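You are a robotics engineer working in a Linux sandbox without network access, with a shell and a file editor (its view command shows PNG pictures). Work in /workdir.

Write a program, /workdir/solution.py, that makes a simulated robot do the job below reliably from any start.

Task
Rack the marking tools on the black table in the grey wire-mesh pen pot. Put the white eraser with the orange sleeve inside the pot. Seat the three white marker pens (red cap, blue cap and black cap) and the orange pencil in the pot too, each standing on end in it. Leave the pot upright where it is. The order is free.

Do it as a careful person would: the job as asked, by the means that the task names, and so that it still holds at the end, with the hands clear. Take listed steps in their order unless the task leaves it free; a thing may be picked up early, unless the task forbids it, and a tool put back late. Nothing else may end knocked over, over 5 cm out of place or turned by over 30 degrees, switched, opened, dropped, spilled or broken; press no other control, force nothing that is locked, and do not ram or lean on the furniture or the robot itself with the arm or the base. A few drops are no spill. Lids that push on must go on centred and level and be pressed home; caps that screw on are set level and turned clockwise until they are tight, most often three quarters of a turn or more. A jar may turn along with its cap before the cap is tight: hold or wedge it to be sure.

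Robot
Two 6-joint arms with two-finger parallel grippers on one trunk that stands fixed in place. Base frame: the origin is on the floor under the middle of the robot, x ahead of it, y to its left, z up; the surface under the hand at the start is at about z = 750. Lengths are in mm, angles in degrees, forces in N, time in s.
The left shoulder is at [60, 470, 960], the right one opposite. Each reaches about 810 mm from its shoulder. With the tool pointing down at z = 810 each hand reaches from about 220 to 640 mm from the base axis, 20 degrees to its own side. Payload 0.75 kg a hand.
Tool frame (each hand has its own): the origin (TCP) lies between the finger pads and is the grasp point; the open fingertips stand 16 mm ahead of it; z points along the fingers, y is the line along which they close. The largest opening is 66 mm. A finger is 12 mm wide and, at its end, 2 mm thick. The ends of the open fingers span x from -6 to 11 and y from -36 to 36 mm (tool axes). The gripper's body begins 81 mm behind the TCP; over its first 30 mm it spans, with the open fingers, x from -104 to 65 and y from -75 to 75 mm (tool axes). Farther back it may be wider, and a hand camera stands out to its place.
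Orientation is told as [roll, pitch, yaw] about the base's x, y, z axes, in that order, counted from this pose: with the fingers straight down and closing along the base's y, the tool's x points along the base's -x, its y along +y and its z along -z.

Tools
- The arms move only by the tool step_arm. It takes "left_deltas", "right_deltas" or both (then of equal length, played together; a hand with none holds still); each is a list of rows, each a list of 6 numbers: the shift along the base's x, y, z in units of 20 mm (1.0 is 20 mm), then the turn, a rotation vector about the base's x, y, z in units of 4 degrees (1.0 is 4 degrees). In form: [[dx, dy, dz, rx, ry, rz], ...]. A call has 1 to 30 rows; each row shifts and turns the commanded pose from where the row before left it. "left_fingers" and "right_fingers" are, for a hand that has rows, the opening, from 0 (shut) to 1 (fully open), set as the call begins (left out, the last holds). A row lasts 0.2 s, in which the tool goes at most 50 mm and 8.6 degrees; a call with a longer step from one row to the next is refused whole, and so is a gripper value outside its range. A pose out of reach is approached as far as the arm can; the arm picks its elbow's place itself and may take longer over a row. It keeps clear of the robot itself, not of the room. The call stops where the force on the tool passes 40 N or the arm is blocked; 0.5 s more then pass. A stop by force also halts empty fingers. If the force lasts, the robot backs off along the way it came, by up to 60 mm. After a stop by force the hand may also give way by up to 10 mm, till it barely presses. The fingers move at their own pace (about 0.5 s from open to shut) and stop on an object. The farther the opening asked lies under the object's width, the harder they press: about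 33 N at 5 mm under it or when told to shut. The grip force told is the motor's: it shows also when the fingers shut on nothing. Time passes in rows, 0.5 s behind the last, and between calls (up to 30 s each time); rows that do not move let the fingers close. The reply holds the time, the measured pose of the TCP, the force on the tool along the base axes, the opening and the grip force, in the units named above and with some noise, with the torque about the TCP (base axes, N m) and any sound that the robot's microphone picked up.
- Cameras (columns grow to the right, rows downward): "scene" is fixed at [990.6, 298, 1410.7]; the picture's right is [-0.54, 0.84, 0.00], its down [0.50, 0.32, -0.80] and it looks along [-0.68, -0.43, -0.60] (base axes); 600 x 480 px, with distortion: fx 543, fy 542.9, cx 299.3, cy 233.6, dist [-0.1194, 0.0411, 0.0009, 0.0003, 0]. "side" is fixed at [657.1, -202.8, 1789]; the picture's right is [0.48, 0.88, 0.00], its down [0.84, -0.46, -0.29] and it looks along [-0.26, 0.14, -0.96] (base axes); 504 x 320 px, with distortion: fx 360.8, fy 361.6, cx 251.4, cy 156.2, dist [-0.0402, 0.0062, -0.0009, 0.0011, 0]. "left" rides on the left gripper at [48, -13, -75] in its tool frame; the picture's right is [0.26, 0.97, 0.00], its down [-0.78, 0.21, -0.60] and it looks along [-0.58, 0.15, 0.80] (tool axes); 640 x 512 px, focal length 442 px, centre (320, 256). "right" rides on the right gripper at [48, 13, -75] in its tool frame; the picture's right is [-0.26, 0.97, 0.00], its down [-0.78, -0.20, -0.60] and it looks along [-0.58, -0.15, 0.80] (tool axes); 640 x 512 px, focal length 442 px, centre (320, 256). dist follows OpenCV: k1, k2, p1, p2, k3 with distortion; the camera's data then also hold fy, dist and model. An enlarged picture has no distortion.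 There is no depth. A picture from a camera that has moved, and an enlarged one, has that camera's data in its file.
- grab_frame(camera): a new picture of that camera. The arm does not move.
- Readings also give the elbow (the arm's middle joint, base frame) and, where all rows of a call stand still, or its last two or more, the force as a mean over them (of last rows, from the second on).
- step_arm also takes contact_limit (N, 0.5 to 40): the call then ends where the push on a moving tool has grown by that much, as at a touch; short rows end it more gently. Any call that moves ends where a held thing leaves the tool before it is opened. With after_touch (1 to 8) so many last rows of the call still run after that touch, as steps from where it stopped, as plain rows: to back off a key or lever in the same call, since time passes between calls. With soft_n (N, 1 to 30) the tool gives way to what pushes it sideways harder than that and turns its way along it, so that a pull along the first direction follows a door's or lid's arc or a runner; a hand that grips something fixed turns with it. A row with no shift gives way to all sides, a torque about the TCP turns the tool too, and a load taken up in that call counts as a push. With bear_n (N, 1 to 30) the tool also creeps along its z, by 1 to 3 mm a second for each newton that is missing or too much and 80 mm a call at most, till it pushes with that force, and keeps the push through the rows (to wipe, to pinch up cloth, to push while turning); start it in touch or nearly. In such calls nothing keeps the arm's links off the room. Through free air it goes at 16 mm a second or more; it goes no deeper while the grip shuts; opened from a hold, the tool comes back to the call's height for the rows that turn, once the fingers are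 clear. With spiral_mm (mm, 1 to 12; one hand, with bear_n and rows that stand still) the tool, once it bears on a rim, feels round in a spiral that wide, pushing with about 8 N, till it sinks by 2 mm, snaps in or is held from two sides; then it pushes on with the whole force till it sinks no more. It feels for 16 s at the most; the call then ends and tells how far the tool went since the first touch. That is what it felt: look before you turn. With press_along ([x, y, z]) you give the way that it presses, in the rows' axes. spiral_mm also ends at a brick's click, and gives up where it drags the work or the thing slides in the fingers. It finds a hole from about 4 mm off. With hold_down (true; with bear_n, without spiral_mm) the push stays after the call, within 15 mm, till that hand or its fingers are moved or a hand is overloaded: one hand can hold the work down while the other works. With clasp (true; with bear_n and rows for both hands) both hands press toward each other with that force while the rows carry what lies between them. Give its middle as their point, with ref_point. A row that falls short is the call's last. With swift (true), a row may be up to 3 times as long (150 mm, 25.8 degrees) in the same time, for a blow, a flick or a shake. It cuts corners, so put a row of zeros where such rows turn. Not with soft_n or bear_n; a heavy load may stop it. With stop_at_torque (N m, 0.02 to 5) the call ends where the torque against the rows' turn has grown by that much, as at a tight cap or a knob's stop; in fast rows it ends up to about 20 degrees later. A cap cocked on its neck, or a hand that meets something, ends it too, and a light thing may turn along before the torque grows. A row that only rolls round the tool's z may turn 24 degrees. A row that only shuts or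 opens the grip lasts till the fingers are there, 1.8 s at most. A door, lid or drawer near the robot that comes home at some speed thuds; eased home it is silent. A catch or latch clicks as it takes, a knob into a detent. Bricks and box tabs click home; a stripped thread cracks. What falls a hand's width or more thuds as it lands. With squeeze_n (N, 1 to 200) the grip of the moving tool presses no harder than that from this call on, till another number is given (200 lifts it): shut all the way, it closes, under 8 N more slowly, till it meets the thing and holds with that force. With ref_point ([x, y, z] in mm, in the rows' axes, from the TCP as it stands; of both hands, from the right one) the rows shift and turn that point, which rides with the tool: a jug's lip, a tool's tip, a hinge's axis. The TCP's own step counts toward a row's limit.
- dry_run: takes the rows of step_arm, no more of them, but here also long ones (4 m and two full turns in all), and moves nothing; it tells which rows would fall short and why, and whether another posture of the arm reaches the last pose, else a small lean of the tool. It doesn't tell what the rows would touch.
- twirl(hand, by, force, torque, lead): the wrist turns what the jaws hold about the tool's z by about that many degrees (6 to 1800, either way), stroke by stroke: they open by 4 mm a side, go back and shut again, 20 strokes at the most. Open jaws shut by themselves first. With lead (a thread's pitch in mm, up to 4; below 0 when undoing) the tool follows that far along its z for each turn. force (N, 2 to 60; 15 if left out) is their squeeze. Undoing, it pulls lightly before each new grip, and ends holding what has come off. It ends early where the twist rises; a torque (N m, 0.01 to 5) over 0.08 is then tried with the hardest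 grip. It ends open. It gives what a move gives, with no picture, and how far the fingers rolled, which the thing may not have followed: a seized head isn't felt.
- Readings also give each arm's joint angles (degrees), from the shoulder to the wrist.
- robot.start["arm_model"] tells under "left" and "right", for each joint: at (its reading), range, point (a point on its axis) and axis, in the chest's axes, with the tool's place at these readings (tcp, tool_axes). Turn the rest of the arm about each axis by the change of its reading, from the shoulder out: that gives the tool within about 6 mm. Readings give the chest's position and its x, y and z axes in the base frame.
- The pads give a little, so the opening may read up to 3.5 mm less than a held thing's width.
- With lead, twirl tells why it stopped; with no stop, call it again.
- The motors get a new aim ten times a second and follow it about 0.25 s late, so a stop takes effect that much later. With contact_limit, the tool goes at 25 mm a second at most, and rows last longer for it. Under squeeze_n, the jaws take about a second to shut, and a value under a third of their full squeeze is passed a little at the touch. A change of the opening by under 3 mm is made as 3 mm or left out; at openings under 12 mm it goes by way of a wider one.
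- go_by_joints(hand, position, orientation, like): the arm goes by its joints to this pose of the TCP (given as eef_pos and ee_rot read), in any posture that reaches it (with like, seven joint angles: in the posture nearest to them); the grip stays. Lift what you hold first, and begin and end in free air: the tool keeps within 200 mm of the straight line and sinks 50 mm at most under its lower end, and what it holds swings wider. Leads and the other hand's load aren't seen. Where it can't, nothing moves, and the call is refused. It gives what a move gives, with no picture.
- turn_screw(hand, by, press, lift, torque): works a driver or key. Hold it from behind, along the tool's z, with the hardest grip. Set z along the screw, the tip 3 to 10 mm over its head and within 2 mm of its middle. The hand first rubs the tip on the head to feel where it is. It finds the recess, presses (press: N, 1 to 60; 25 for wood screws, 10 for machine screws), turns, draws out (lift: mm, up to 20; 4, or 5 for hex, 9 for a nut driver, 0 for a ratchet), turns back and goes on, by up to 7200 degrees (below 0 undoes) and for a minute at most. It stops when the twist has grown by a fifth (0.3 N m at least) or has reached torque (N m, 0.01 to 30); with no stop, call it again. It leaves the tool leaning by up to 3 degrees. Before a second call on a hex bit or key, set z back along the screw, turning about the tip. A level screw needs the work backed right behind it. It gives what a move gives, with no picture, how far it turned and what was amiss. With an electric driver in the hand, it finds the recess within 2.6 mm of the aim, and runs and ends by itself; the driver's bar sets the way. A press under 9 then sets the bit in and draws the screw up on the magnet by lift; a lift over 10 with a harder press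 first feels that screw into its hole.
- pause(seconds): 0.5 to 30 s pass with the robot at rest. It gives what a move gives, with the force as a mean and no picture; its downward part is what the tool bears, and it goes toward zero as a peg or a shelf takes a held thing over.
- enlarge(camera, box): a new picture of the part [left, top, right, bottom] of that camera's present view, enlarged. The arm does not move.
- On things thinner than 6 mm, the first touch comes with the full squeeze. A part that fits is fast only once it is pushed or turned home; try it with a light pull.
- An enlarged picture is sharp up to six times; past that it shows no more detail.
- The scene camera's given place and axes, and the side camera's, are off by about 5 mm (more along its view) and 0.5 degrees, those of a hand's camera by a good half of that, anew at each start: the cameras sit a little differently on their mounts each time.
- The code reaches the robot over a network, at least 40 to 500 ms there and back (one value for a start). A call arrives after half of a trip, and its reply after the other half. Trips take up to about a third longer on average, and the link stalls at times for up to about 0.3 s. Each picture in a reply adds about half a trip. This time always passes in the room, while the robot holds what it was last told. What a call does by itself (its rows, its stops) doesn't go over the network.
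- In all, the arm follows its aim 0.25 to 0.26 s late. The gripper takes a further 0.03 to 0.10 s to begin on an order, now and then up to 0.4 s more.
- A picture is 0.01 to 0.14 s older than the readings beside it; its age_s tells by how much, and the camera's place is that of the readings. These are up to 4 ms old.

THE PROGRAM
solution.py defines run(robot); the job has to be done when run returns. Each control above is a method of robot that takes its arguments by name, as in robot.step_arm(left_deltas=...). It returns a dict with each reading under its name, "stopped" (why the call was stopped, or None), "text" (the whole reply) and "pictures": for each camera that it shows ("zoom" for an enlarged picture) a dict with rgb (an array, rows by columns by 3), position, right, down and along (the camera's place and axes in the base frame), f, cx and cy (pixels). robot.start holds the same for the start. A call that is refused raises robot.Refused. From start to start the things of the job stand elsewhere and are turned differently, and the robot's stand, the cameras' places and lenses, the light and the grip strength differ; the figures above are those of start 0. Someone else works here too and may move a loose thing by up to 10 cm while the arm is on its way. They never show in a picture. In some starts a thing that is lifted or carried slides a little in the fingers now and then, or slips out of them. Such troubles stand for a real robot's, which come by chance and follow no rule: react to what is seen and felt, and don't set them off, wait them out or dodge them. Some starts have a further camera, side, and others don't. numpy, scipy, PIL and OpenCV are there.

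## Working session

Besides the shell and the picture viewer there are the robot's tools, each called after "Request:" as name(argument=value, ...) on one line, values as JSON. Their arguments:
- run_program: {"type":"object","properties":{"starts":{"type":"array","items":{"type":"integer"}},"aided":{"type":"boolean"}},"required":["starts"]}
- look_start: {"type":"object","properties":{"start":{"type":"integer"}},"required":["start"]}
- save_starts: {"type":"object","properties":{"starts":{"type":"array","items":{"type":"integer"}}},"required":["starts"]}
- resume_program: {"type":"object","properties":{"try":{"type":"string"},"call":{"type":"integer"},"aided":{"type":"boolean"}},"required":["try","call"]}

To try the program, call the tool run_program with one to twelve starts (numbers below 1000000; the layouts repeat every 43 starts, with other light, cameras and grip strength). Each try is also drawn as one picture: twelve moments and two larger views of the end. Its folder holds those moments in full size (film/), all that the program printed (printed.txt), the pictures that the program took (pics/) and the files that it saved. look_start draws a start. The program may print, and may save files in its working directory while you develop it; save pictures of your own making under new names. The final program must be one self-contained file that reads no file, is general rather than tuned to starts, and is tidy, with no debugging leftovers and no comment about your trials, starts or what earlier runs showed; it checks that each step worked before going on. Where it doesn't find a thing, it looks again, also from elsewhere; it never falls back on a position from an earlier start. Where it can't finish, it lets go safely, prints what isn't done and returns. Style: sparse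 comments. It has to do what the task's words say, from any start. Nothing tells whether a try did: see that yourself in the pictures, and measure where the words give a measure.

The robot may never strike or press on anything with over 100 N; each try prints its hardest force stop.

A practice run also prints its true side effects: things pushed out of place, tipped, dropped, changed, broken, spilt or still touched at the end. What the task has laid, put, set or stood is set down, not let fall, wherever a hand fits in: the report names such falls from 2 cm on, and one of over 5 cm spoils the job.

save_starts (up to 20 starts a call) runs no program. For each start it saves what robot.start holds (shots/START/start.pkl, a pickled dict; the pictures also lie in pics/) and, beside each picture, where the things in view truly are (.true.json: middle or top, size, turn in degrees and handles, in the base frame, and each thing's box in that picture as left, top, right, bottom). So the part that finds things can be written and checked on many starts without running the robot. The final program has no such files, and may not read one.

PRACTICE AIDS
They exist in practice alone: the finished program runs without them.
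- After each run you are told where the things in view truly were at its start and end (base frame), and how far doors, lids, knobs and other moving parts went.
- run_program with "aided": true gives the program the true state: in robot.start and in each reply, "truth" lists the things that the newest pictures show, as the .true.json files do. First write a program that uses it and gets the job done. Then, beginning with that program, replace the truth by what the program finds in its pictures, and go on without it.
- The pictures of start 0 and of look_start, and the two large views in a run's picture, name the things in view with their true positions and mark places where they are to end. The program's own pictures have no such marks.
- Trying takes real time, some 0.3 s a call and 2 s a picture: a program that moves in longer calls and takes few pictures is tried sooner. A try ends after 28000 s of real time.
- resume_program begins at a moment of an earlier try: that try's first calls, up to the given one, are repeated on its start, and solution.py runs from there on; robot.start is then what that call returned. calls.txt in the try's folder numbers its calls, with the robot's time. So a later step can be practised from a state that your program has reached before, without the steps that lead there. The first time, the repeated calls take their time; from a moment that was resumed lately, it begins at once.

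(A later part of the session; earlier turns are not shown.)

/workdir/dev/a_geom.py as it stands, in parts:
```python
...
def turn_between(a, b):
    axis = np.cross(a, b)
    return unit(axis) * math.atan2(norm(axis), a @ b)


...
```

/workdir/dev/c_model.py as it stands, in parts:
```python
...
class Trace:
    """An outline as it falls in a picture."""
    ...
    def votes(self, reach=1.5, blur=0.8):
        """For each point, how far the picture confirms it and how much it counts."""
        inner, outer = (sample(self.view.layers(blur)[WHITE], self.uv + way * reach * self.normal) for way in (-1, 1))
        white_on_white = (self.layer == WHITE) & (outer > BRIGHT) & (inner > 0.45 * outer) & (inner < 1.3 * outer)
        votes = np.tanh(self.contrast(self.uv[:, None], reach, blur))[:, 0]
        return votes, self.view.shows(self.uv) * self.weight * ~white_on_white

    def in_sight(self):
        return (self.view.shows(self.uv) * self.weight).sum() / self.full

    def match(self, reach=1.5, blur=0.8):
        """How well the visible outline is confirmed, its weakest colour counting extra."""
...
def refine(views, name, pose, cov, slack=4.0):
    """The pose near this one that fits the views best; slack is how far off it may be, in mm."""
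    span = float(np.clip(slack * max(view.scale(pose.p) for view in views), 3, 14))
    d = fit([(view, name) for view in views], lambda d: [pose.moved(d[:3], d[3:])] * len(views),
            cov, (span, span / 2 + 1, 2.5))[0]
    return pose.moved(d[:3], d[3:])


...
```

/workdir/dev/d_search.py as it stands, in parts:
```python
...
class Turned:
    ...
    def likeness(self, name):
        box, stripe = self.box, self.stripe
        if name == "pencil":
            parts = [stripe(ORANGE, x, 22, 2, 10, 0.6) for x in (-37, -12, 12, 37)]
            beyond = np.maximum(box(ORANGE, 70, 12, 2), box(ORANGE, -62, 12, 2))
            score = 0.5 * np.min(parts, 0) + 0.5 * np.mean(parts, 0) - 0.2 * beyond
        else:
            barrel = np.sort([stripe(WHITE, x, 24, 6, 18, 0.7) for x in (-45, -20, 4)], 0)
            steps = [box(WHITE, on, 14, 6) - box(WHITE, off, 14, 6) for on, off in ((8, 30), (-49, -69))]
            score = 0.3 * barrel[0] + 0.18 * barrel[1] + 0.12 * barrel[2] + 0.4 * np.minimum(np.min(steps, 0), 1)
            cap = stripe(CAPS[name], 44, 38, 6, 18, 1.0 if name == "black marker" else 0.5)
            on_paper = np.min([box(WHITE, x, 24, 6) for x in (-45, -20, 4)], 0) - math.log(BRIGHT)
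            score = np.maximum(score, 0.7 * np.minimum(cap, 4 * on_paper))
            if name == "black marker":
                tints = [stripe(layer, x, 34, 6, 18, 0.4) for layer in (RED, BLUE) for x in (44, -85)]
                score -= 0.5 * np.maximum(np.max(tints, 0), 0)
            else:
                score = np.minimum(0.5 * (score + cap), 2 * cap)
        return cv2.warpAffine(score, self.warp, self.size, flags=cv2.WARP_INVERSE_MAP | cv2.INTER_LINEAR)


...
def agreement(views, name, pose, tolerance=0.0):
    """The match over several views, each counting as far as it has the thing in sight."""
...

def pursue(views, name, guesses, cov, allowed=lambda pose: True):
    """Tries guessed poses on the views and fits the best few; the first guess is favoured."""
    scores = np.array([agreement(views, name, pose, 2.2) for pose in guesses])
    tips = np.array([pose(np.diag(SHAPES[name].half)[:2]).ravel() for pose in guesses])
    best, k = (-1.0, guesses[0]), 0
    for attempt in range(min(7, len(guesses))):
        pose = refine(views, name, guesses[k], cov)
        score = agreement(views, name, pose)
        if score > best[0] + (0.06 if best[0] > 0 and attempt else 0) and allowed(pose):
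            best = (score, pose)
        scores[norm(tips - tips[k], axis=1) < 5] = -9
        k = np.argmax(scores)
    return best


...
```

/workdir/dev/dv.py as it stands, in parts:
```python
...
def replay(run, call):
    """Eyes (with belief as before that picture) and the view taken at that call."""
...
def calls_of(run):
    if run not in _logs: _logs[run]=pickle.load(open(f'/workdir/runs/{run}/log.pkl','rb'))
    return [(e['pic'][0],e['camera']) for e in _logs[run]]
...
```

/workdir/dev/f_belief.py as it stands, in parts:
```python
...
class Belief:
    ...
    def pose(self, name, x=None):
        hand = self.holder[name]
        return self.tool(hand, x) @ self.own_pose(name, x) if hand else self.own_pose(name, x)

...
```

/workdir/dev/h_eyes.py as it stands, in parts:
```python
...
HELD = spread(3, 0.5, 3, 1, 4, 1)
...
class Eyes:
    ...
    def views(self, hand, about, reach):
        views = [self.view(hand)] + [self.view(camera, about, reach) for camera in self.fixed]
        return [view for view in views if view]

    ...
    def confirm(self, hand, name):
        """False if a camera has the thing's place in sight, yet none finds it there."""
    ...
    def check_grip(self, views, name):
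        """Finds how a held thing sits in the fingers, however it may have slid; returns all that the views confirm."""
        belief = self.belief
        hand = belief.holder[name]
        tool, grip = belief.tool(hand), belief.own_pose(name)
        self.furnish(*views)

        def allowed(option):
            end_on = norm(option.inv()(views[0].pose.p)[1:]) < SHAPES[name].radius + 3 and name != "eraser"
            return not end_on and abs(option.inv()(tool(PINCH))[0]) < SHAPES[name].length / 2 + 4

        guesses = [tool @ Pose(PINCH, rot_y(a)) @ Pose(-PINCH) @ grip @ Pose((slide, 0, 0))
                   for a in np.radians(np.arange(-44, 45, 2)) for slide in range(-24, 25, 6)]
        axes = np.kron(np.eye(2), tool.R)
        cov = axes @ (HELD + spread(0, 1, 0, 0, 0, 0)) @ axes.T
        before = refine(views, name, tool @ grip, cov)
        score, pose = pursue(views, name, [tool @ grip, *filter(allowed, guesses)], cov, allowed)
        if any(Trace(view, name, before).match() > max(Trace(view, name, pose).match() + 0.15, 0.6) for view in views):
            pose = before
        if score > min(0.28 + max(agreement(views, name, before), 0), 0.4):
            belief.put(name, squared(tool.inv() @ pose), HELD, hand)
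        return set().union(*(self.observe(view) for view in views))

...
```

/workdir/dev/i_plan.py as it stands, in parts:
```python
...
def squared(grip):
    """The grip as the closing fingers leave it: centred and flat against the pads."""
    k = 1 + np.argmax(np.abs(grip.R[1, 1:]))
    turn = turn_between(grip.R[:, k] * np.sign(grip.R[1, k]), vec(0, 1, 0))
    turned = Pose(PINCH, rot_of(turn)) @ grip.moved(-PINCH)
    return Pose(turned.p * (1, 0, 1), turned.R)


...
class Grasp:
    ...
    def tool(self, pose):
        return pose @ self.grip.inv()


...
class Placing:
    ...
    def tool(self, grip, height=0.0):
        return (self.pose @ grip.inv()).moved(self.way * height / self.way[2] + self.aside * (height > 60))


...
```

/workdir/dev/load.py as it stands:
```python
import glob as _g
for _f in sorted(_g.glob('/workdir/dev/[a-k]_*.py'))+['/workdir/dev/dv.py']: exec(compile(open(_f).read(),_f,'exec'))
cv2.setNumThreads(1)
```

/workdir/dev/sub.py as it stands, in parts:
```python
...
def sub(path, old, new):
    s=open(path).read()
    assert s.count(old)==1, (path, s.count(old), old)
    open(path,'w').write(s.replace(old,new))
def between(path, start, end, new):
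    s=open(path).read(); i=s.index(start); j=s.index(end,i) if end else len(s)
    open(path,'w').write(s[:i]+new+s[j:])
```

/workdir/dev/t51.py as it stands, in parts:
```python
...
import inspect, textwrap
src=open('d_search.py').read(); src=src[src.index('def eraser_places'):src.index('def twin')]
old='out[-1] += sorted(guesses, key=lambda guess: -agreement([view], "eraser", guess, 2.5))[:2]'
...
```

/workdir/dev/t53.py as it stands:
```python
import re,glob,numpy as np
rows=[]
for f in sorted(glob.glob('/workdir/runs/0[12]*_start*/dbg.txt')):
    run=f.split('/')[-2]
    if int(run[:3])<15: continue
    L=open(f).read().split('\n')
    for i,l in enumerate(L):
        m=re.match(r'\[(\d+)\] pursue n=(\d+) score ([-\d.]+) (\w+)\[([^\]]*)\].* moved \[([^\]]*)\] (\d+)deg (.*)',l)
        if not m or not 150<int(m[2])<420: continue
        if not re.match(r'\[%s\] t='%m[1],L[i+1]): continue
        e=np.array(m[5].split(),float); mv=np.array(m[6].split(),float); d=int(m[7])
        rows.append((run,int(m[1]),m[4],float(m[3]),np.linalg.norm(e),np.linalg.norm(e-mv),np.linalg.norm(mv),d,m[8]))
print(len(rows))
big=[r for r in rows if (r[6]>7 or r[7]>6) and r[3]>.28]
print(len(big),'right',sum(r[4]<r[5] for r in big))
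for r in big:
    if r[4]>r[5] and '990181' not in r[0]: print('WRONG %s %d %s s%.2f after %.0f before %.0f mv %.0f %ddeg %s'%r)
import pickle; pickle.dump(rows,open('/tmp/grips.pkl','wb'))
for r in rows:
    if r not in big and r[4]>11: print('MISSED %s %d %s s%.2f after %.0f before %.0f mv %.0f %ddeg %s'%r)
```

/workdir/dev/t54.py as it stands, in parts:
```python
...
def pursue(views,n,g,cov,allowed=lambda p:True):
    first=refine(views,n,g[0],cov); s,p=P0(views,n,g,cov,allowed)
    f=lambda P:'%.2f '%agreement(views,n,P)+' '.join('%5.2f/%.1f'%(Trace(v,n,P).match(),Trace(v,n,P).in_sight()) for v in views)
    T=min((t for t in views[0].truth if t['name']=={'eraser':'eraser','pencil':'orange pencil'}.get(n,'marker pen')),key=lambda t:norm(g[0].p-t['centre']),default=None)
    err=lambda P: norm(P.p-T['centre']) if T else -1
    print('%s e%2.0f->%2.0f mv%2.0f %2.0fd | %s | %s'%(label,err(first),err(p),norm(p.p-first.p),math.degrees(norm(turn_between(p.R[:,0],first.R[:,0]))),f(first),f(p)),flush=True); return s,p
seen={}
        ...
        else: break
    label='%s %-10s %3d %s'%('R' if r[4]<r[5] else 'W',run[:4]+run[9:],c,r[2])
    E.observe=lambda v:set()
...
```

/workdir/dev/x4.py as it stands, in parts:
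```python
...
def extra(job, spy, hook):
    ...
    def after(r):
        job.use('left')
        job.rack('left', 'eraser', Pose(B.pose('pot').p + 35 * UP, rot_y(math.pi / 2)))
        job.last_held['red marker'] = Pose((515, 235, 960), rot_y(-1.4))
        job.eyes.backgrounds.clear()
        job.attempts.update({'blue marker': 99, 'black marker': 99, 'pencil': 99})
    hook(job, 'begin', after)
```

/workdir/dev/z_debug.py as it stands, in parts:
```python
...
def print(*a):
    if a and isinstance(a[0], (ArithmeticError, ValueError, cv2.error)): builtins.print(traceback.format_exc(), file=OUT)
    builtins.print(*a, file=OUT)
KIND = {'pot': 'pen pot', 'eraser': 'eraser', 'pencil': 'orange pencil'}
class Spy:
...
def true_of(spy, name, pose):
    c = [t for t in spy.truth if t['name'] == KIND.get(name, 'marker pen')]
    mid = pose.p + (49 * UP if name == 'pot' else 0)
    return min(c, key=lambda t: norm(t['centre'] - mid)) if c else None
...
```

View /tmp/a.jpg

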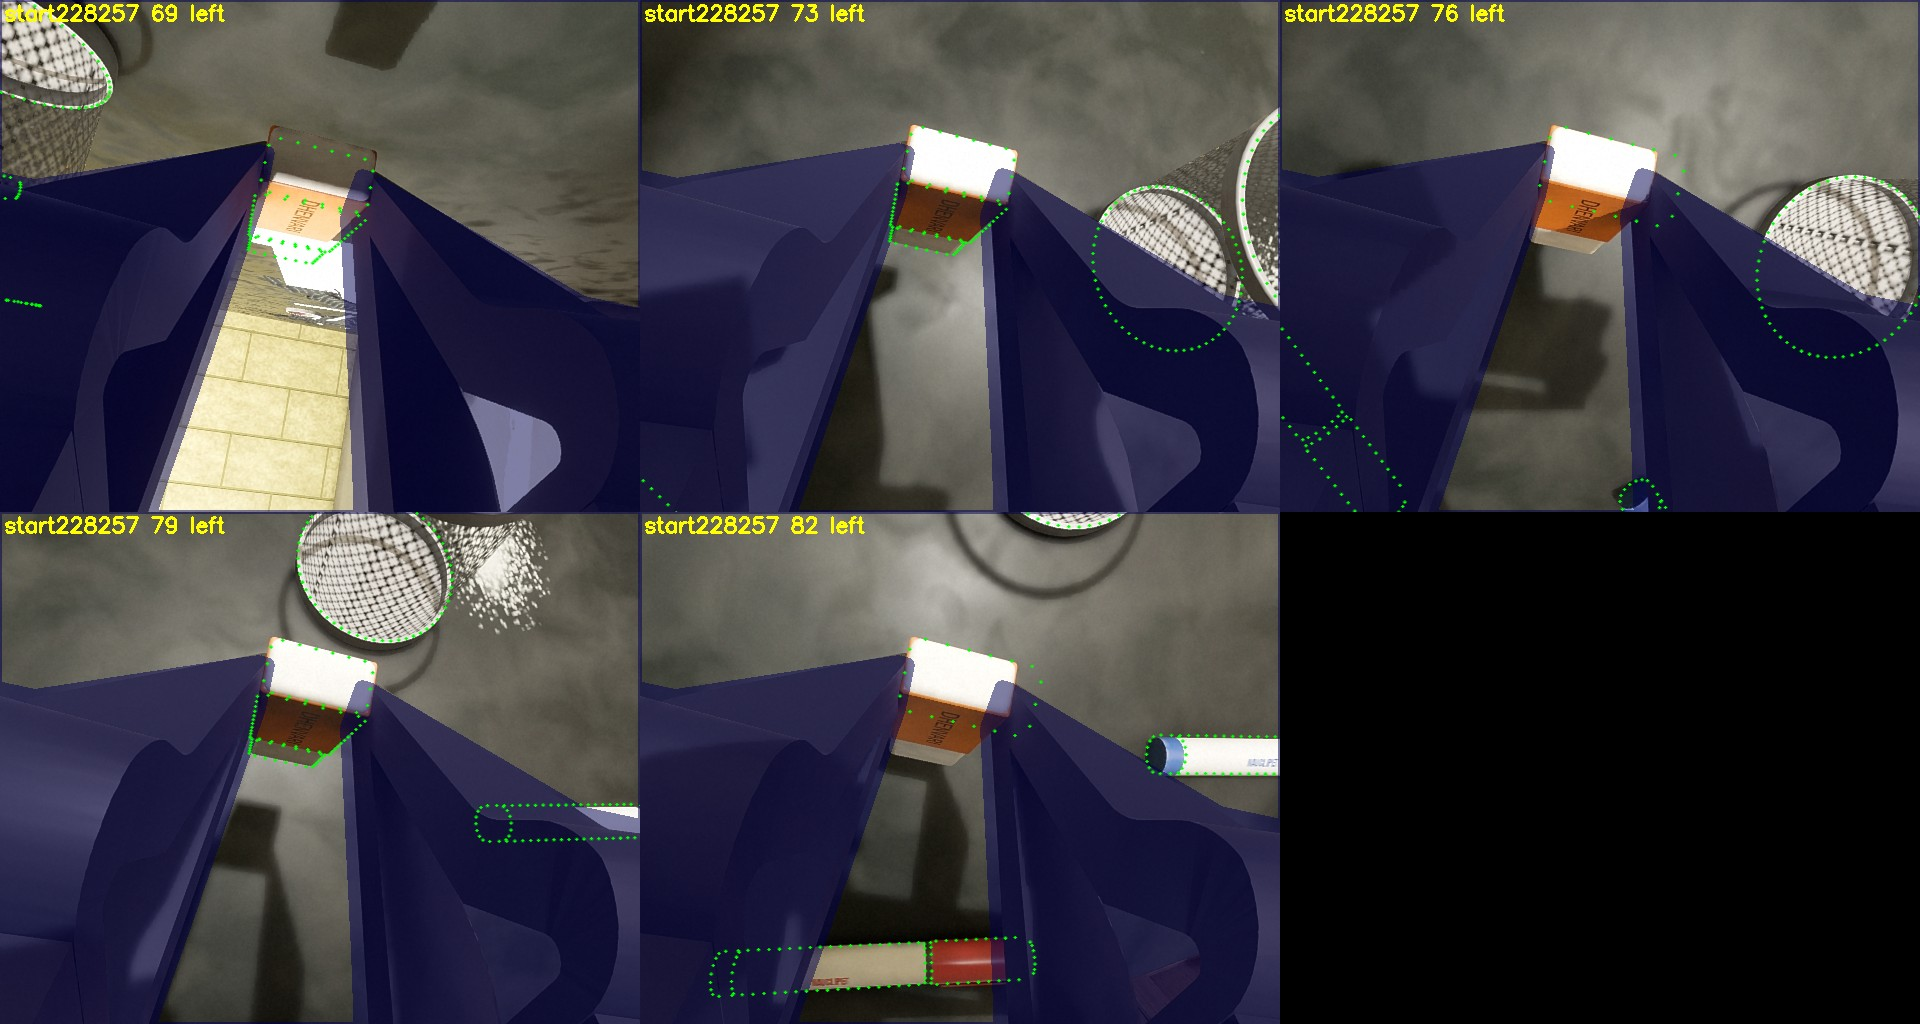

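```bash
cd /workdir/dev; python3 t53.py | cut -c1-150; cat > t55.py <<'EOF'
exec(open('load.py').read())
rows=pickle.load(open('/tmp/grips.pkl','rb'))
big=[r for r in rows if (r[6]>7 or r[7]>6) and r[3]>.15]
P0=pursue
FULL={'era':'eraser','pen':'pencil','red':'red marker','blu':'blue marker','bla':'black marker'}
def ev(v,n,P):
    t=Trace(v,n,P); votes,seen=t.votes(); return (votes*seen).sum()/10
def pursue(views,n,g,cov,allowed=lambda p:True):
    first=refine(views,n,g[0],cov); s,p=P0(views,n,g,cov,allowed)
    f=lambda P:'%.2f '%agreement(views,n,P)+' '.join('%5.2f/%.1f/%4.1f'%(Trace(v,n,P).match(),Trace(v,n,P).in_sight(),ev(v,n,P)) for v in views)+' cam%s'%P.inv()(views[0].pose.p).round()
    T=min((t for t in views[0].truth if t['name']=={'eraser':'eraser','pencil':'orange pencil'}.get(n,'marker pen')),key=lambda t:norm(g[0].p-t['centre']),default=None)
    err=lambda P: norm(P.p-T['centre']) if T else -1
    print('%s e%2.0f->%2.0f mv%2.0f %2.0fd | %s | %s'%(label,err(first),err(p),norm(p.p-first.p),math.degrees(norm(turn_between(p.R[:,0],first.R[:,0]))),f(first),f(p)),flush=True); return s,p
seen={}
for r in big:
    if r[2]!=sys.argv[1]: continue
    run,c=r[:2]; seen[run]=seen.get(run,0)+1
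    if seen[run]>6: continue
    cs=dict(calls_of(run)); E,v=replay(run,c); vs=[v]
    for k in (1,2):
        if cs.get(c+k) in ('scene','side'): vs.append(replay(run,c+k)[1])
        else: break
    label='%s %-10s %3d %s'%('R' if r[4]<r[5] else 'W',run[:4]+run[9:],c,r[2])
    E.observe=lambda v:set()
    E.check_grip(vs,FULL[r[2]])
EOF
python3 t55.py era
```

```text
1478
92 right 41
WRONG 016_start29 270 pen s0.77 after 20 before 5 mv 22 0deg le:0.00/0.0 sc:0.77/0.6 si:0.00/0.0
WRONG 018_start4311 238 pen s0.44 after 20 before 16 mv 27 17deg ri:0.48/0.3 sc:0.02/0.0
WRONG 018_start47 372 pen s0.78 after 13 before 6 mv 12 1deg le:0.78/0.4 sc:0.00/0.0
WRONG 018_start50 171 blu s0.63 after 45 before 2 mv 44 37deg le:0.68/1.0 sc:0.16/0.1
WRONG 018_start50 177 blu s0.64 after 44 before 4 mv 42 37deg le:0.69/1.0 sc:0.19/0.1
WRONG 018_start50 209 blu s0.64 after 43 before 3 mv 41 37deg le:0.68/1.0 sc:0.19/0.1
WRONG 018_start50 219 blu s0.65 after 43 before 3 mv 41 36deg le:0.70/1.0 sc:0.19/0.1
WRONG 018_start50 225 blu s0.66 after 44 before 4 mv 41 37deg le:0.71/1.0 sc:0.19/0.1
WRONG 018_start50 235 blu s0.62 after 45 before 2 mv 43 36deg le:0.67/1.0 sc:0.17/0.1
WRONG 018_start50 245 blu s0.67 after 44 before 3 mv 41 36deg le:0.72/0.9 sc:0.19/0.1
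WRONG 018_start50 259 blu s0.66 after 43 before 2 mv 41 36deg le:0.71/0.9 sc:0.20/0.1
WRONG 018_start52 297 pen s0.76 after 5 before 1 mv 4 8deg le:0.04/0.1 sc:0.86/0.9
WRONG 018_start860019 37 era s0.74 after 18 before 9 mv 11 20deg ri:0.84/0.4 sc:0.08/0.1
WRONG 019_start98 71 era s0.83 after 13 before 4 mv 12 23deg le:0.83/0.6 sc:0.00/0.0
WRONG 019_start98 107 era s0.72 after 9 before 1 mv 9 20deg le:0.72/0.3 sc:0.00/0.0
WRONG 020_start376951 320 bla s0.45 after 7 before 4 mv 5 7deg le:0.35/0.5 sc:0.38/0.2 si:0.56/0.7
WRONG 021_start259550 253 bla s0.35 after 25 before 7 mv 18 17deg le:0.35/0.6 sc:0.00/0.0
WRONG 021_start259550 272 bla s0.31 after 26 before 6 mv 20 13deg le:0.31/0.8 sc:0.00/0.0
WRONG 021_start489240 245 pen s0.31 after 25 before 2 mv 25 10deg le:0.38/0.2 sc:0.00/0.0
WRONG 021_start489240 260 pen s0.57 after 16 before 6 mv 13 0deg le:0.17/0.1 sc:0.66/0.9
WRONG 021_start814651 438 pen s0.64 after 7 before 1 mv 7 4deg ri:0.00/0.1 sc:0.72/0.9
WRONG 023_start168357 300 pen s0.81 after 32 before 5 mv 27 19deg le:0.00/0.0 sc:0.81/1.0
WRONG 023_start168357 306 pen s0.78 after 33 before 4 mv 30 20deg le:0.01/0.0 sc:0.80/1.0
WRONG 023_start168357 316 pen s0.77 after 27 before 4 mv 26 16deg le:0.00/0.0 sc:0.77/1.0
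WRONG 023_start168357 322 pen s0.71 after 10 before 9 mv 18 9deg le:0.04/0.1 sc:0.80/1.0
WRONG 023_start168357 332 pen s0.74 after 34 before 4 mv 33 27deg le:-0.00/0.0 sc:0.76/1.0
WRONG 023_start168357 338 pen s0.71 after 10 before 4 mv 8 9deg le:0.12/0.1 sc:0.81/1.0
WRONG 023_start228257 73 era s0.54 after 19 before 3 mv 20 20deg le:0.54/0.7 sc:0.00/0.0
WRONG 023_start228257 79 era s0.56 after 18 before 4 mv 20 20deg le:0.56/0.7 sc:0.00/0.0
WRONG 023_start228257 124 era s0.82 after 9 before 6 mv 15 27deg le:0.82/0.6 sc:0.00/0.0
WRONG 023_start228257 161 era s0.64 after 17 before 3 mv 17 31deg le:0.74/0.8 sc:0.00/0.1
WRONG 023_start228257 197 era s0.53 after 15 before 2 mv 15 30deg le:0.61/0.7 sc:-0.07/0.1
WRONG 023_start228257 213 era s0.78 after 19 before 15 mv 19 4deg le:0.78/0.7 sc:0.00/0.0
WRONG 023_start228257 216 era s0.83 after 35 before 20 mv 19 0deg le:0.83/0.6 sc:0.00/0.0
WRONG 023_start228257 326 era s0.54 after 12 before 2 mv 12 26deg le:0.58/0.6 sc:0.25/0.1
WRONG 023_start228257 329 era s0.79 after 33 before 12 mv 26 6deg le:0.79/0.6 sc:0.00/0.0
WRONG 023_start228257 669 blu s0.32 after 38 before 2 mv 39 37deg le:0.37/0.7 sc:0.11/0.1
WRONG 023_start228257 682 blu s0.34 after 37 before 2 mv 38 35deg le:0.37/0.5 sc:-0.00/0.0
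WRONG 023_start228257 740 blu s0.54 after 39 before 2 mv 38 36deg le:0.58/0.5 sc:0.00/0.0
WRONG 023_start262442 66 era s0.33 after 14 before 3 mv 13 12deg le:0.33/0.5 sc:0.00/0.0
WRONG 023_start262442 70 era s0.39 after 11 before 4 mv 12 1deg le:0.39/0.5 sc:0.00/0.0
WRONG 023_start814651 288 pen s0.53 after 13 before 4 mv 13 2deg ri:0.14/0.1 sc:0.62/0.4
MISSED 015_start7 86 era s0.56 after 11 before 9 mv 3 0deg le:0.36/0.6 sc:0.75/0.9 si:0.00/0.0
MISSED 018_start4311 242 pen s0.51 after 13 before 16 mv 4 0deg ri:0.15/0.3 sc:0.71/0.7
MISSED 018_start46 252 bla s0.19 after 28 before 11 mv 17 17deg le:0.20/0.8 sc:0.04/0.0
MISSED 018_start50 262 blu s0.29 after 42 before 42 mv 1 1deg le:0.34/1.0 sc:-0.00/0.1
MISSED 018_start860018 34 era s0.51 after 14 before 10 mv 5 0deg ri:0.38/0.6 sc:0.64/0.9
MISSED 019_start130 289 pen s0.17 after 19 before 3 mv 19 20deg le:0.20/0.3 sc:0.00/0.0
MISSED 019_start130 304 pen s0.24 after 30 before 3 mv 29 29deg le:0.24/0.9 sc:0.00/0.0
MISSED 019_start860018 35 era s0.48 after 14 before 12 mv 5 1deg ri:0.34/0.6 sc:0.62/0.9
MISSED 019_start91 96 red s0.81 after 11 before 11 mv 3 1deg ri:0.67/0.5 sc:0.94/0.7
MISSED 021_start165470 37 era s0.62 after 12 before 12 mv 2 1deg le:0.39/0.5 sc:0.81/0.9
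MISSED 021_start165470 41 era s0.57 after 11 before 12 mv 2 1deg le:0.31/0.6 sc:0.81/0.9
MISSED 021_start259550 267 bla s0.28 after 22 before 6 mv 18 19deg le:0.28/0.8 sc:0.00/0.0
MISSED 021_start259550 277 bla s0.31 after 26 before 27 mv 1 2deg le:0.40/0.6 sc:-0.10/0.1
MISSED 021_start262150 35 era s0.49 after 11 before 12 mv 3 1deg ri:0.21/0.6 sc:0.76/0.9
MISSED 021_start262150 39 era s0.75 after 11 before 12 mv 3 1deg ri:0.65/0.6 sc:0.85/0.9
MISSED 021_start262150 64 era s0.60 after 12 before 12 mv 1 2deg ri:0.46/0.7 sc:0.73/0.7
MISSED 021_start262150 67 era s0.49 after 13 before 12 mv 2 0deg ri:0.32/0.7 sc:0.67/0.8
MISSED 021_start262150 116 red s0.74 after 11 before 12 mv 2 1deg le:0.62/0.8 sc:0.85/0.8
MISSED 021_start262150 156 blu s0.71 after 11 before 11 mv 0 0deg le:0.73/0.8 sc:0.70/1.0
MISSED 021_start262150 203 bla s0.53 after 12 before 12 mv 2 1deg ri:0.40/0.7 sc:0.65/1.0
MISSED 021_start262150 209 bla s0.50 after 11 before 11 mv 0 1deg ri:0.30/0.6 sc:0.69/1.0
MISSED 021_start489240 265 pen s0.65 after 18 before 17 mv 3 2deg le:0.03/0.1 sc:0.72/0.9
MISSED 021_start489240 268 pen s0.64 after 19 before 19 mv 0 0deg le:0.03/0.1 sc:0.71/0.9
MISSED 021_start489240 274 pen s0.65 after 18 before 18 mv 0 0deg le:0.03/0.1 sc:0.73/0.9
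MISSED 021_start489240 279 pen s0.57 after 18 before 19 mv 1 0deg le:0.07/0.1 sc:0.63/0.9
MISSED 023_start228257 82 era s0.44 after 18 before 18 mv 0 0deg le:0.51/0.7 sc:-0.00/0.1
MISSED 023_start228257 164 era s0.79 after 17 before 18 mv 1 1deg le:0.79/0.7 sc:0.00/0.0
MISSED 023_start228257 174 era s0.80 after 16 before 16 mv 0 0deg le:0.80/0.7 sc:0.00/0.0
MISSED 023_start228257 200 era s0.79 after 14 before 14 mv 1 0deg le:0.79/0.7 sc:0.00/0.0
MISSED 023_start228257 210 era s0.81 after 15 before 15 mv 0 0deg le:0.81/0.7 sc:0.00/0.0
MISSED 023_start228257 219 era s0.85 after 37 before 37 mv 0 0deg le:0.85/0.6 sc:0.00/0.0
MISSED 023_start228257 333 era s0.81 after 33 before 33 mv 0 0deg le:0.81/0.6 sc:0.00/0.0
MISSED 023_start228257 337 era s0.80 after 34 before 34 mv 0 0deg le:0.80/0.6 sc:0.00/0.0
MISSED 023_start228257 341 era s0.82 after 34 before 34 mv 0 0deg le:0.82/0.6 sc:0.00/0.0
MISSED 023_start294058 189 blu s0.16 after 28 before 60 mv 33 28deg le:-0.00/0.2 sc:0.21/0.9
MISSED 023_start814651 293 pen s0.09 after 14 before 14 mv 2 3deg ri:0.14/0.1 sc:0.12/0.1
MISSED 023_start814651 296 pen s0.14 after 12 before 12 mv 20 10deg ri:0.21/0.2 sc:0.00/0.1
MISSED 023_start814651 301 pen s0.40 after 13 before 13 mv 1 1deg ri:0.13/0.1 sc:0.46/0.3
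MISSED 023_start814651 307 pen s0.46 after 13 before 13 mv 0 2deg ri:0.12/0.1 sc:0.53/0.6
W 018_860019  37 era e 9->18 mv10 19d | 0.64  0.72/0.5/ 2.8  0.19/0.1/ 0.4 cam[119. -13.  37.] | 0.74  0.84/0.4/ 1.8  0.08/0.1/ 0.2 cam[128. -14.   6.]
R 018_860019  40 era e12-> 9 mv 3  7d | 0.42  0.10/0.5/ 0.7  0.70/0.8/ 4.0 cam[122. -12.  26.] | 0.76  0.71/0.5/ 2.6  0.81/0.8/ 4.6 cam[118. -12.  37.]
W 019_98      71 era e 4->12 mv12 23d | 0.53  0.53/0.5/ 2.0  0.00/0.0/ 0.0 cam[-118.  -12.   39.] | 0.83  0.83/0.6/ 1.5  0.00/0.0/ 0.0 cam[-128.  -11.    1.]
W 019_98     107 era e 2-> 9 mv10 19d | 0.50  0.50/0.5/ 1.8  0.00/0.0/ 0.0 cam[119.  12.  33.] | 0.72  0.72/0.3/ 1.4  0.00/0.0/ 0.0 cam[124.  13.   2.]
R 019_98     110 era e 8-> 3 mv10 16d | 0.16  0.02/0.5/ 0.1  0.37/0.4/ 1.0 cam[126.  15.   6.] | 0.56  0.58/0.5/ 1.8  0.54/0.5/ 2.3 cam[118.  13.  33.]
W 023_228257  73 era e 2->19 mv19 20d | 0.30  0.30/0.6/ 1.8  0.00/0.0/ 0.0 cam[-111.  -10.   34.] | 0.54  0.54/0.7/ 0.6  0.00/0.0/ 0.0 cam[-99. -10.   2.]
R 023_228257  76 era e19-> 5 mv23 22d | 0.48  0.48/0.7/ 0.5  0.00/0.0/ 0.0 cam[-99. -10.   2.] | 0.63  0.63/0.6/ 2.3  0.00/0.0/ 0.0 cam[-114.  -10.   39.]
W 023_228257  79 era e 3->18 mv18 20d | 0.30  0.30/0.6/ 1.8  0.00/0.0/ 0.0 cam[-111.  -10.   35.] | 0.56  0.56/0.7/ 0.6  0.00/0.0/ 0.0 cam[-100.  -10.    3.]
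W 023_228257 124 era e 4-> 9 mv12 25d | 0.26  0.26/0.6/ 1.1  0.00/0.0/ 0.0 cam[107.   9.  43.] | 0.82  0.82/0.6/ 0.8  0.00/0.0/ 0.0 cam[127.  10.  -0.]
R 023_228257 128 era e 9-> 3 mv 9 27d | 0.53  0.73/0.6/ 0.5 -0.02/0.2/-0.0 cam[126.  10.  -0.] | 0.68  0.70/0.6/ 2.8  0.63/0.2/ 1.3 cam[109.  10.  48.]
W 023_228257 161 era e 3->17 mv17 31d | 0.33  0.39/0.6/ 1.6  0.03/0.1/ 0.1 cam[110.  10.  51.] | 0.64  0.74/0.8/ 0.7  0.00/0.1/ 0.0 cam[126.  10.   3.]
W 023_262442  66 era e 2->14 mv13 12d | 0.25  0.26/0.5/ 1.0  0.03/0.0/ 0.1 cam[-114.  -13.   37.] | 0.33  0.33/0.5/ 1.1  0.00/0.0/ 0.0 cam[-132.  -14.   13.]
W 023_262442  70 era e 3->11 mv10  1d | 0.31  0.31/0.5/ 1.8  0.00/0.0/ 0.0 cam[-113.  -14.   37.] | 0.39  0.39/0.5/ 1.3  0.00/0.0/ 0.0 cam[-103.  -13.   33.]
```

```bash
cd /workdir/dev; (python3 t55.py pen > /tmp/p1.txt; python3 t55.py red >> /tmp/p1.txt) & (python3 t55.py blu > /tmp/p2.txt; python3 t55.py bla >> /tmp/p2.txt); wait; cat /tmp/p1.txt /tmp/p2.txt | sed 's/ cam\[[^]]*\]//g'
```

```text
W 016_29     270 pen e 3-> 3 mv 0  0d | 0.74  0.72/0.4/ 1.6  0.87/0.7/ 3.6  0.28/0.1/ 0.5 | 0.74  0.72/0.4/ 1.6  0.87/0.7/ 3.6  0.28/0.1/ 0.5
W 018_4311   238 pen e16->20 mv27 17d | -0.02 -0.05/0.1/-0.1 -0.00/0.0/-0.0 | 0.44  0.48/0.3/ 0.9  0.02/0.0/ 0.0
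R 018_4311   245 pen e12-> 4 mv10  1d | 0.53  0.21/0.3/ 0.4  0.77/0.4/ 2.0 | 0.59  0.29/0.3/ 0.5  0.75/0.5/ 2.3
W 018_47     372 pen e 6->13 mv13  2d | 0.68  0.68/0.4/ 1.7  0.00/0.0/ 0.0 | 0.78  0.78/0.4/ 1.7  0.00/0.0/ 0.0
R 018_47     376 pen e12-> 4 mv11  0d | 0.56  0.33/0.3/ 0.6  0.68/1.0/ 4.1 | 0.79  0.56/0.3/ 1.2  0.92/0.9/ 5.1
R 018_50     573 pen e 4-> 3 mv 7  1d | 0.69  0.74/0.4/ 2.0  0.62/0.4/ 1.4 | 0.78  0.74/0.4/ 2.0  0.84/0.3/ 1.5
W 018_52     297 pen e 1-> 5 mv 4  8d | 0.63  0.11/0.1/ 0.2  0.76/1.0/ 4.6 | 0.76  0.04/0.1/ 0.1  0.86/0.9/ 4.7
W 019_130    289 pen e 3->19 mv19 21d | 0.05  0.11/0.1/ 0.2  0.00/0.0/ 0.0 | 0.17  0.20/0.3/ 0.4  0.00/0.0/ 0.0
W 019_130    304 pen e 3->30 mv28 28d | 0.15  0.28/0.2/ 0.5  0.00/0.0/ 0.0 | 0.24  0.24/0.9/ 1.4  0.00/0.0/ 0.0
R 019_140    227 pen e19->12 mv17 19d | 0.06  0.10/0.4/ 0.4  0.02/0.3/ 0.1 | 0.64  0.76/0.4/ 1.7 -0.02/0.1/-0.0
R 019_140    230 pen e 6-> 6 mv 0  0d | 0.71  0.45/0.4/ 1.2  0.88/1.0/ 5.4 | 0.71  0.45/0.4/ 1.2  0.88/1.0/ 5.4
R 021_259550 333 pen e 8-> 5 mv 7  4d | 0.39  0.48/0.3/ 0.9  0.34/0.5/ 1.0 | 0.50  0.53/0.3/ 1.0  0.47/0.5/ 1.3
R 021_390853 305 pen e11-> 3 mv14  1d | 0.48  0.25/0.2/ 0.5  0.56/0.9/ 3.1 | 0.57  0.28/0.2/ 0.5  0.69/0.9/ 3.7
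W 021_489240 245 pen e 2->25 mv25  9d | 0.18  0.36/0.1/ 0.7  0.00/0.0/ 0.0 | 0.31  0.38/0.2/ 0.7  0.00/0.0/ 0.0
R 021_489240 248 pen e27-> 4 mv26  2d | 0.37  0.28/0.3/ 0.5  0.41/1.0/ 2.4 | 0.56  0.23/0.1/ 0.4  0.64/1.0/ 3.9
W 021_489240 260 pen e 5->16 mv13  1d | 0.51  0.17/0.1/ 0.3  0.59/0.9/ 3.2 | 0.57  0.17/0.1/ 0.3  0.66/0.9/ 3.5
W 021_814651 438 pen e 3-> 7 mv 6  2d | 0.42  0.25/0.2/ 0.5  0.46/0.8/ 2.3 | 0.64  0.00/0.1/ 0.0  0.72/0.9/ 3.8
W 023_168357 300 pen e 7->32 mv26 19d | 0.66  0.16/0.1/ 0.3  0.75/1.0/ 4.6 | 0.81  0.00/0.0/ 0.0  0.81/1.0/ 4.9
R 023_168357 303 pen e30-> 4 mv26 22d | 0.18 -0.01/0.1/-0.0  0.20/1.0/ 1.2 | 0.61  0.23/0.1/ 0.4  0.69/0.8/ 3.4
W 023_168357 306 pen e 6->33 mv29 19d | 0.64  0.10/0.1/ 0.2  0.76/1.0/ 4.6 | 0.78  0.01/0.0/ 0.0  0.80/1.0/ 4.9
R 023_168357 309 pen e31-> 4 mv28 21d | 0.17  0.01/0.0/ 0.0  0.19/1.0/ 1.1 | 0.64  0.12/0.1/ 0.2  0.73/0.8/ 3.6
W 023_168357 316 pen e 4->27 mv26 16d | 0.70  0.15/0.1/ 0.3  0.82/0.9/ 4.6 | 0.77  0.00/0.0/ 0.0  0.77/1.0/ 4.7
R 023_168357 319 pen e23-> 9 mv27 19d | 0.54  0.02/0.0/ 0.0  0.57/1.0/ 3.3 | 0.72 -0.01/0.1/-0.0  0.81/0.8/ 3.7
R 023_191920 229 pen e10-> 5 mv13 10d | 0.03  0.43/0.3/ 1.0 -0.19/0.8/-0.9 | 0.70  0.76/0.4/ 1.9  0.66/0.8/ 3.4
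W 023_814651 288 pen e 2->13 mv13  2d | 0.26  0.25/0.2/ 0.5  0.26/0.3/ 0.5 | 0.53  0.14/0.1/ 0.3  0.62/0.4/ 1.6
W 021_990181 155 red e 3->23 mv22 20d | 0.49  0.11/0.6/ 0.5  0.87/1.0/ 8.2 | 0.57  0.52/0.3/ 1.6  0.60/1.0/ 5.8
R 021_990181 160 red e25-> 3 mv23 21d | 0.09  0.19/0.4/ 0.9  0.03/0.9/ 0.4 | 0.58  0.35/0.5/ 1.4  0.78/0.9/ 6.9
W 021_990181 165 red e 2->25 mv25 20d | 0.53  0.17/0.6/ 0.7  0.88/1.0/ 8.2 | 0.59  0.49/0.4/ 1.9  0.67/0.9/ 5.7
R 021_990181 170 red e27-> 4 mv27 20d | 0.03  0.11/0.4/ 0.9 -0.02/0.9/-0.1 | 0.60  0.34/0.5/ 1.1  0.81/0.9/ 6.9
W 021_990181 179 red e 3->25 mv25 20d | 0.50  0.08/0.5/ 0.4  0.88/1.0/ 8.1 | 0.57  0.42/0.4/ 1.6  0.66/0.9/ 5.9
R 021_990181 184 red e29-> 5 mv28 21d | 0.15  0.42/0.4/ 1.8 -0.04/0.8/-0.3 | 0.52  0.19/0.5/ 1.2  0.79/0.9/ 7.0
W 018_50     171 blu e 3-> 3 mv 0  0d | 0.54  0.59/0.8/ 4.2  0.15/0.1/ 0.4 | 0.54  0.59/0.8/ 4.2  0.15/0.1/ 0.4
R 018_50     174 blu e43-> 2 mv41 37d | 0.36  0.43/1.0/ 4.2  0.01/0.1/ 0.0 | 0.59  0.37/0.9/ 2.0  0.88/0.4/ 3.7
W 018_50     177 blu e 2-> 2 mv 0  0d | 0.55  0.60/0.8/ 4.1  0.14/0.1/ 0.4 | 0.55  0.60/0.8/ 4.1  0.14/0.1/ 0.4
R 018_50     180 blu e42-> 3 mv40 37d | 0.32  0.36/1.0/ 3.5 -0.03/0.1/-0.1 | 0.55  0.29/0.9/ 1.7  0.89/0.4/ 3.8
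W 018_50     209 blu e 2-> 2 mv 0  0d | 0.55  0.59/0.8/ 3.7  0.16/0.1/ 0.4 | 0.55  0.59/0.8/ 3.7  0.16/0.1/ 0.4
R 018_50     212 blu e42-> 2 mv40 37d | 0.39  0.45/1.0/ 3.8 -0.01/0.1/-0.0 | 0.69  0.53/0.8/ 3.5  0.89/0.5/ 3.9
R 019_102    171 blu e 5-> 2 mv 5  4d | 0.32  0.06/0.5/ 0.3  0.55/1.0/ 5.2 | 0.47  0.12/0.5/ 0.5  0.76/1.0/ 7.0
W 023_228257 669 blu e 2->38 mv38 37d | 0.26  0.27/0.6/ 1.3  0.12/0.0/ 0.3 | 0.32  0.37/0.7/ 1.8  0.11/0.1/ 0.3
W 023_228257 682 blu e 3->37 mv38 35d | 0.27  0.27/0.6/ 1.3  0.00/0.0/ 0.0 | 0.34  0.37/0.5/ 2.3 -0.00/0.0/-0.0
W 023_228257 740 blu e 1->39 mv38 35d | 0.42  0.36/0.6/ 2.2  0.49/0.5/ 2.2 | 0.54  0.58/0.5/ 3.3  0.00/0.0/ 0.0
R 023_228257 745 blu e38-> 1 mv38 36d | 0.25  0.60/0.6/ 3.0 -0.06/0.8/-0.3 | 0.66  0.65/0.6/ 3.6  0.67/0.8/ 5.0
R 023_294058 189 blu e58->27 mv33 28d | -0.02 -0.01/0.3/-0.0 -0.02/0.9/-0.1 | 0.16 -0.00/0.2/ 0.0  0.21/0.9/ 2.2
W 018_46     252 bla e11->28 mv17 18d | 0.06  0.06/0.5/ 0.1  0.08/0.0/ 0.2 | 0.19  0.20/0.8/ 0.6  0.04/0.0/ 0.1
R 018_46     259 bla e11-> 6 mv10  7d | 0.06  0.07/0.5/ 0.2 -0.03/0.0/-0.0 | 0.45  0.47/0.5/ 1.2  0.00/0.0/ 0.0
W 020_376951 320 bla e 6-> 7 mv 2  2d | 0.32  0.11/0.5/ 0.3  0.20/0.1/ 0.4  0.52/0.7/ 2.2 | 0.45  0.35/0.5/ 0.8  0.38/0.2/ 0.8  0.56/0.7/ 2.4
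W 021_259550 253 bla e 7->25 mv18 17d | 0.10  0.10/0.6/ 0.2  0.00/0.0/ 0.0 | 0.35  0.35/0.6/ 0.9  0.00/0.0/ 0.0
R 021_259550 256 bla e25-> 6 mv22 19d | 0.02  0.01/1.0/ 0.0  0.03/0.5/ 0.1 | 0.33  0.29/0.6/ 1.0  0.40/0.3/ 0.9
W 021_259550 267 bla e 7->22 mv18 19d | 0.16  0.16/0.6/ 0.4  0.00/0.0/ 0.0 | 0.28  0.28/0.8/ 0.7  0.00/0.0/ 0.0
W 021_259550 272 bla e 6->26 mv20 13d | 0.20  0.20/0.6/ 0.5  0.00/0.0/ 0.0 | 0.31  0.31/0.8/ 1.3  0.00/0.0/ 0.0
R 021_259550 280 bla e24-> 6 mv20 16d | 0.02  0.05/0.8/ 0.1 -0.00/0.7/-0.0 | 0.32  0.08/0.6/ 0.3  0.58/0.5/ 1.9
```

```bash
cd /workdir/dev; mkdir -p old/v22 && cp [a-k]_*.py z_debug.py old/v22/; python3 - <<'EOF'
from sub import *
sub('d_search.py','''def pursue(views, name, guesses''','''def support(views, name, pose):
    """Grows with the match and with the length of outline that the views confirm."""
    return 2 * agreement(views, name, pose) + sum(np.dot(*Trace(view, name, pose).votes()) for view in views) / 10


def pursue(views, name, guesses''')
between('h_eyes.py','''        score, pose = pursue(views, name, [tool @ grip, *filter''','''            belief.put(name, squared(tool.inv() @ pose), HELD, hand)''','''        pose = pursue(views, name, [tool @ grip, *filter(allowed, guesses)], cov, allowed)[1]
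        leap = norm(pose.p - before.p) / 25 + norm(turn_between(pose.R[:, 0], before.R[:, 0])) / rad(12)
        if support(views, name, pose) < support(views, name, before) + min(leap, 1.6):
            pose = before
        if agreement(views, name, pose) > 0.3:
''')
EOF
cat sub.py; grep -n "leap" -B8 -A8 h_eyes.py
```

```text
import os; os.chdir('/workdir/dev')
def sub(path, old, new):
    s=open(path).read()
    assert s.count(old)==1, (path, s.count(old), old)
    open(path,'w').write(s.replace(old,new))
def between(path, start, end, new):
    s=open(path).read(); i=s.index(start); j=s.index(end,i) if end else len(s)
    open(path,'w').write(s[:i]+new+s[j:])
322-            return not end_on and abs(option.inv()(tool(PINCH))[0]) < SHAPES[name].length / 2 + 4
323-
324-        guesses = [tool @ Pose(PINCH, rot_y(a)) @ Pose(-PINCH) @ grip @ Pose((slide, 0, 0))
325-                   for a in np.radians(np.arange(-44, 45, 2)) for slide in range(-24, 25, 6)]
326-        axes = np.kron(np.eye(2), tool.R)
327-        cov = axes @ (HELD + spread(0, 1, 0, 0, 0, 0)) @ axes.T
328-        before = refine(views, name, tool @ grip, cov)
329-        pose = pursue(views, name, [tool @ grip, *filter(allowed, guesses)], cov, allowed)[1]
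330:        leap = norm(pose.p - before.p) / 25 + norm(turn_between(pose.R[:, 0], before.R[:, 0])) / rad(12)
331:        if support(views, name, pose) < support(views, name, before) + min(leap, 1.6):
332-            pose = before
333-        if agreement(views, name, pose) > 0.3:
334-            belief.put(name, squared(tool.inv() @ pose), HELD, hand)
335-        return set().union(*(self.observe(view) for view in views))
336-
337-    def see_pot(self, views):
338-        """Whether the views show the pot, where it was or else nearby."""
339-        in_place = [self.observe(view, ["pot"]) for view in views]
```

```bash
cd /workdir/dev; cat > t56.py <<'EOF'
exec(open('load.py').read())
rows=pickle.load(open('/tmp/grips.pkl','rb'))
big=[r for r in rows if (r[6]>7 or r[7]>6) and r[3]>.15]
FULL={'era':'eraser','pen':'pencil','red':'red marker','blu':'blue marker','bla':'black marker'}
seen={}
for r in big[int(sys.argv[1])::2]:
    run,c=r[:2]; seen[run]=seen.get(run,0)+1
    if seen[run]>6: continue
    cs=dict(calls_of(run)); E,v=replay(run,c); vs=[v]; n=FULL[r[2]]
    for k in (1,2):
        if cs.get(c+k) in ('scene','side'): vs.append(replay(run,c+k)[1])
        else: break
    a=E.belief.pose(n)
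    T=min((t for t in v.truth if t['name']=={'eraser':'eraser','pencil':'orange pencil'}.get(n,'marker pen')),key=lambda t:norm(a.p-t['centre']),default=None)
    E.observe=lambda v:set()
    E.check_grip(vs,n); b=E.belief.pose(n)
    if T: print('%s %-10s %3d %s %2.0f -> %2.0f'%('R' if r[4]<r[5] else 'W',run[:4]+run[9:],c,r[2],norm(a.p-T['centre']),norm(b.p-T['centre'])), '  <<<' if norm(b.p-T['centre'])>9 else '',flush=True)
EOF
python3 t56.py 0 > /tmp/p1.txt & python3 t56.py 1 > /tmp/p2.txt; wait; cat /tmp/p1.txt /tmp/p2.txt | sort | grep "<<<"; cat /tmp/p1.txt /tmp/p2.txt | wc -l
```

```text
R 019_140    227 pen 19 -> 12   <<<
R 023_168357 319 pen 27 -> 23   <<<
R 023_294058 189 blu 59 -> 59   <<<
W 018_4311   238 pen 16 -> 20   <<<
W 018_46     252 bla 11 -> 11   <<<
W 018_860019  37 era  9 ->  9   <<<
W 023_228257 213 era 15 -> 15   <<<
W 023_228257 216 era 20 -> 20   <<<
W 023_228257 329 era 12 -> 12   <<<
W 023_814651 288 pen  4 -> 13   <<<
81
```

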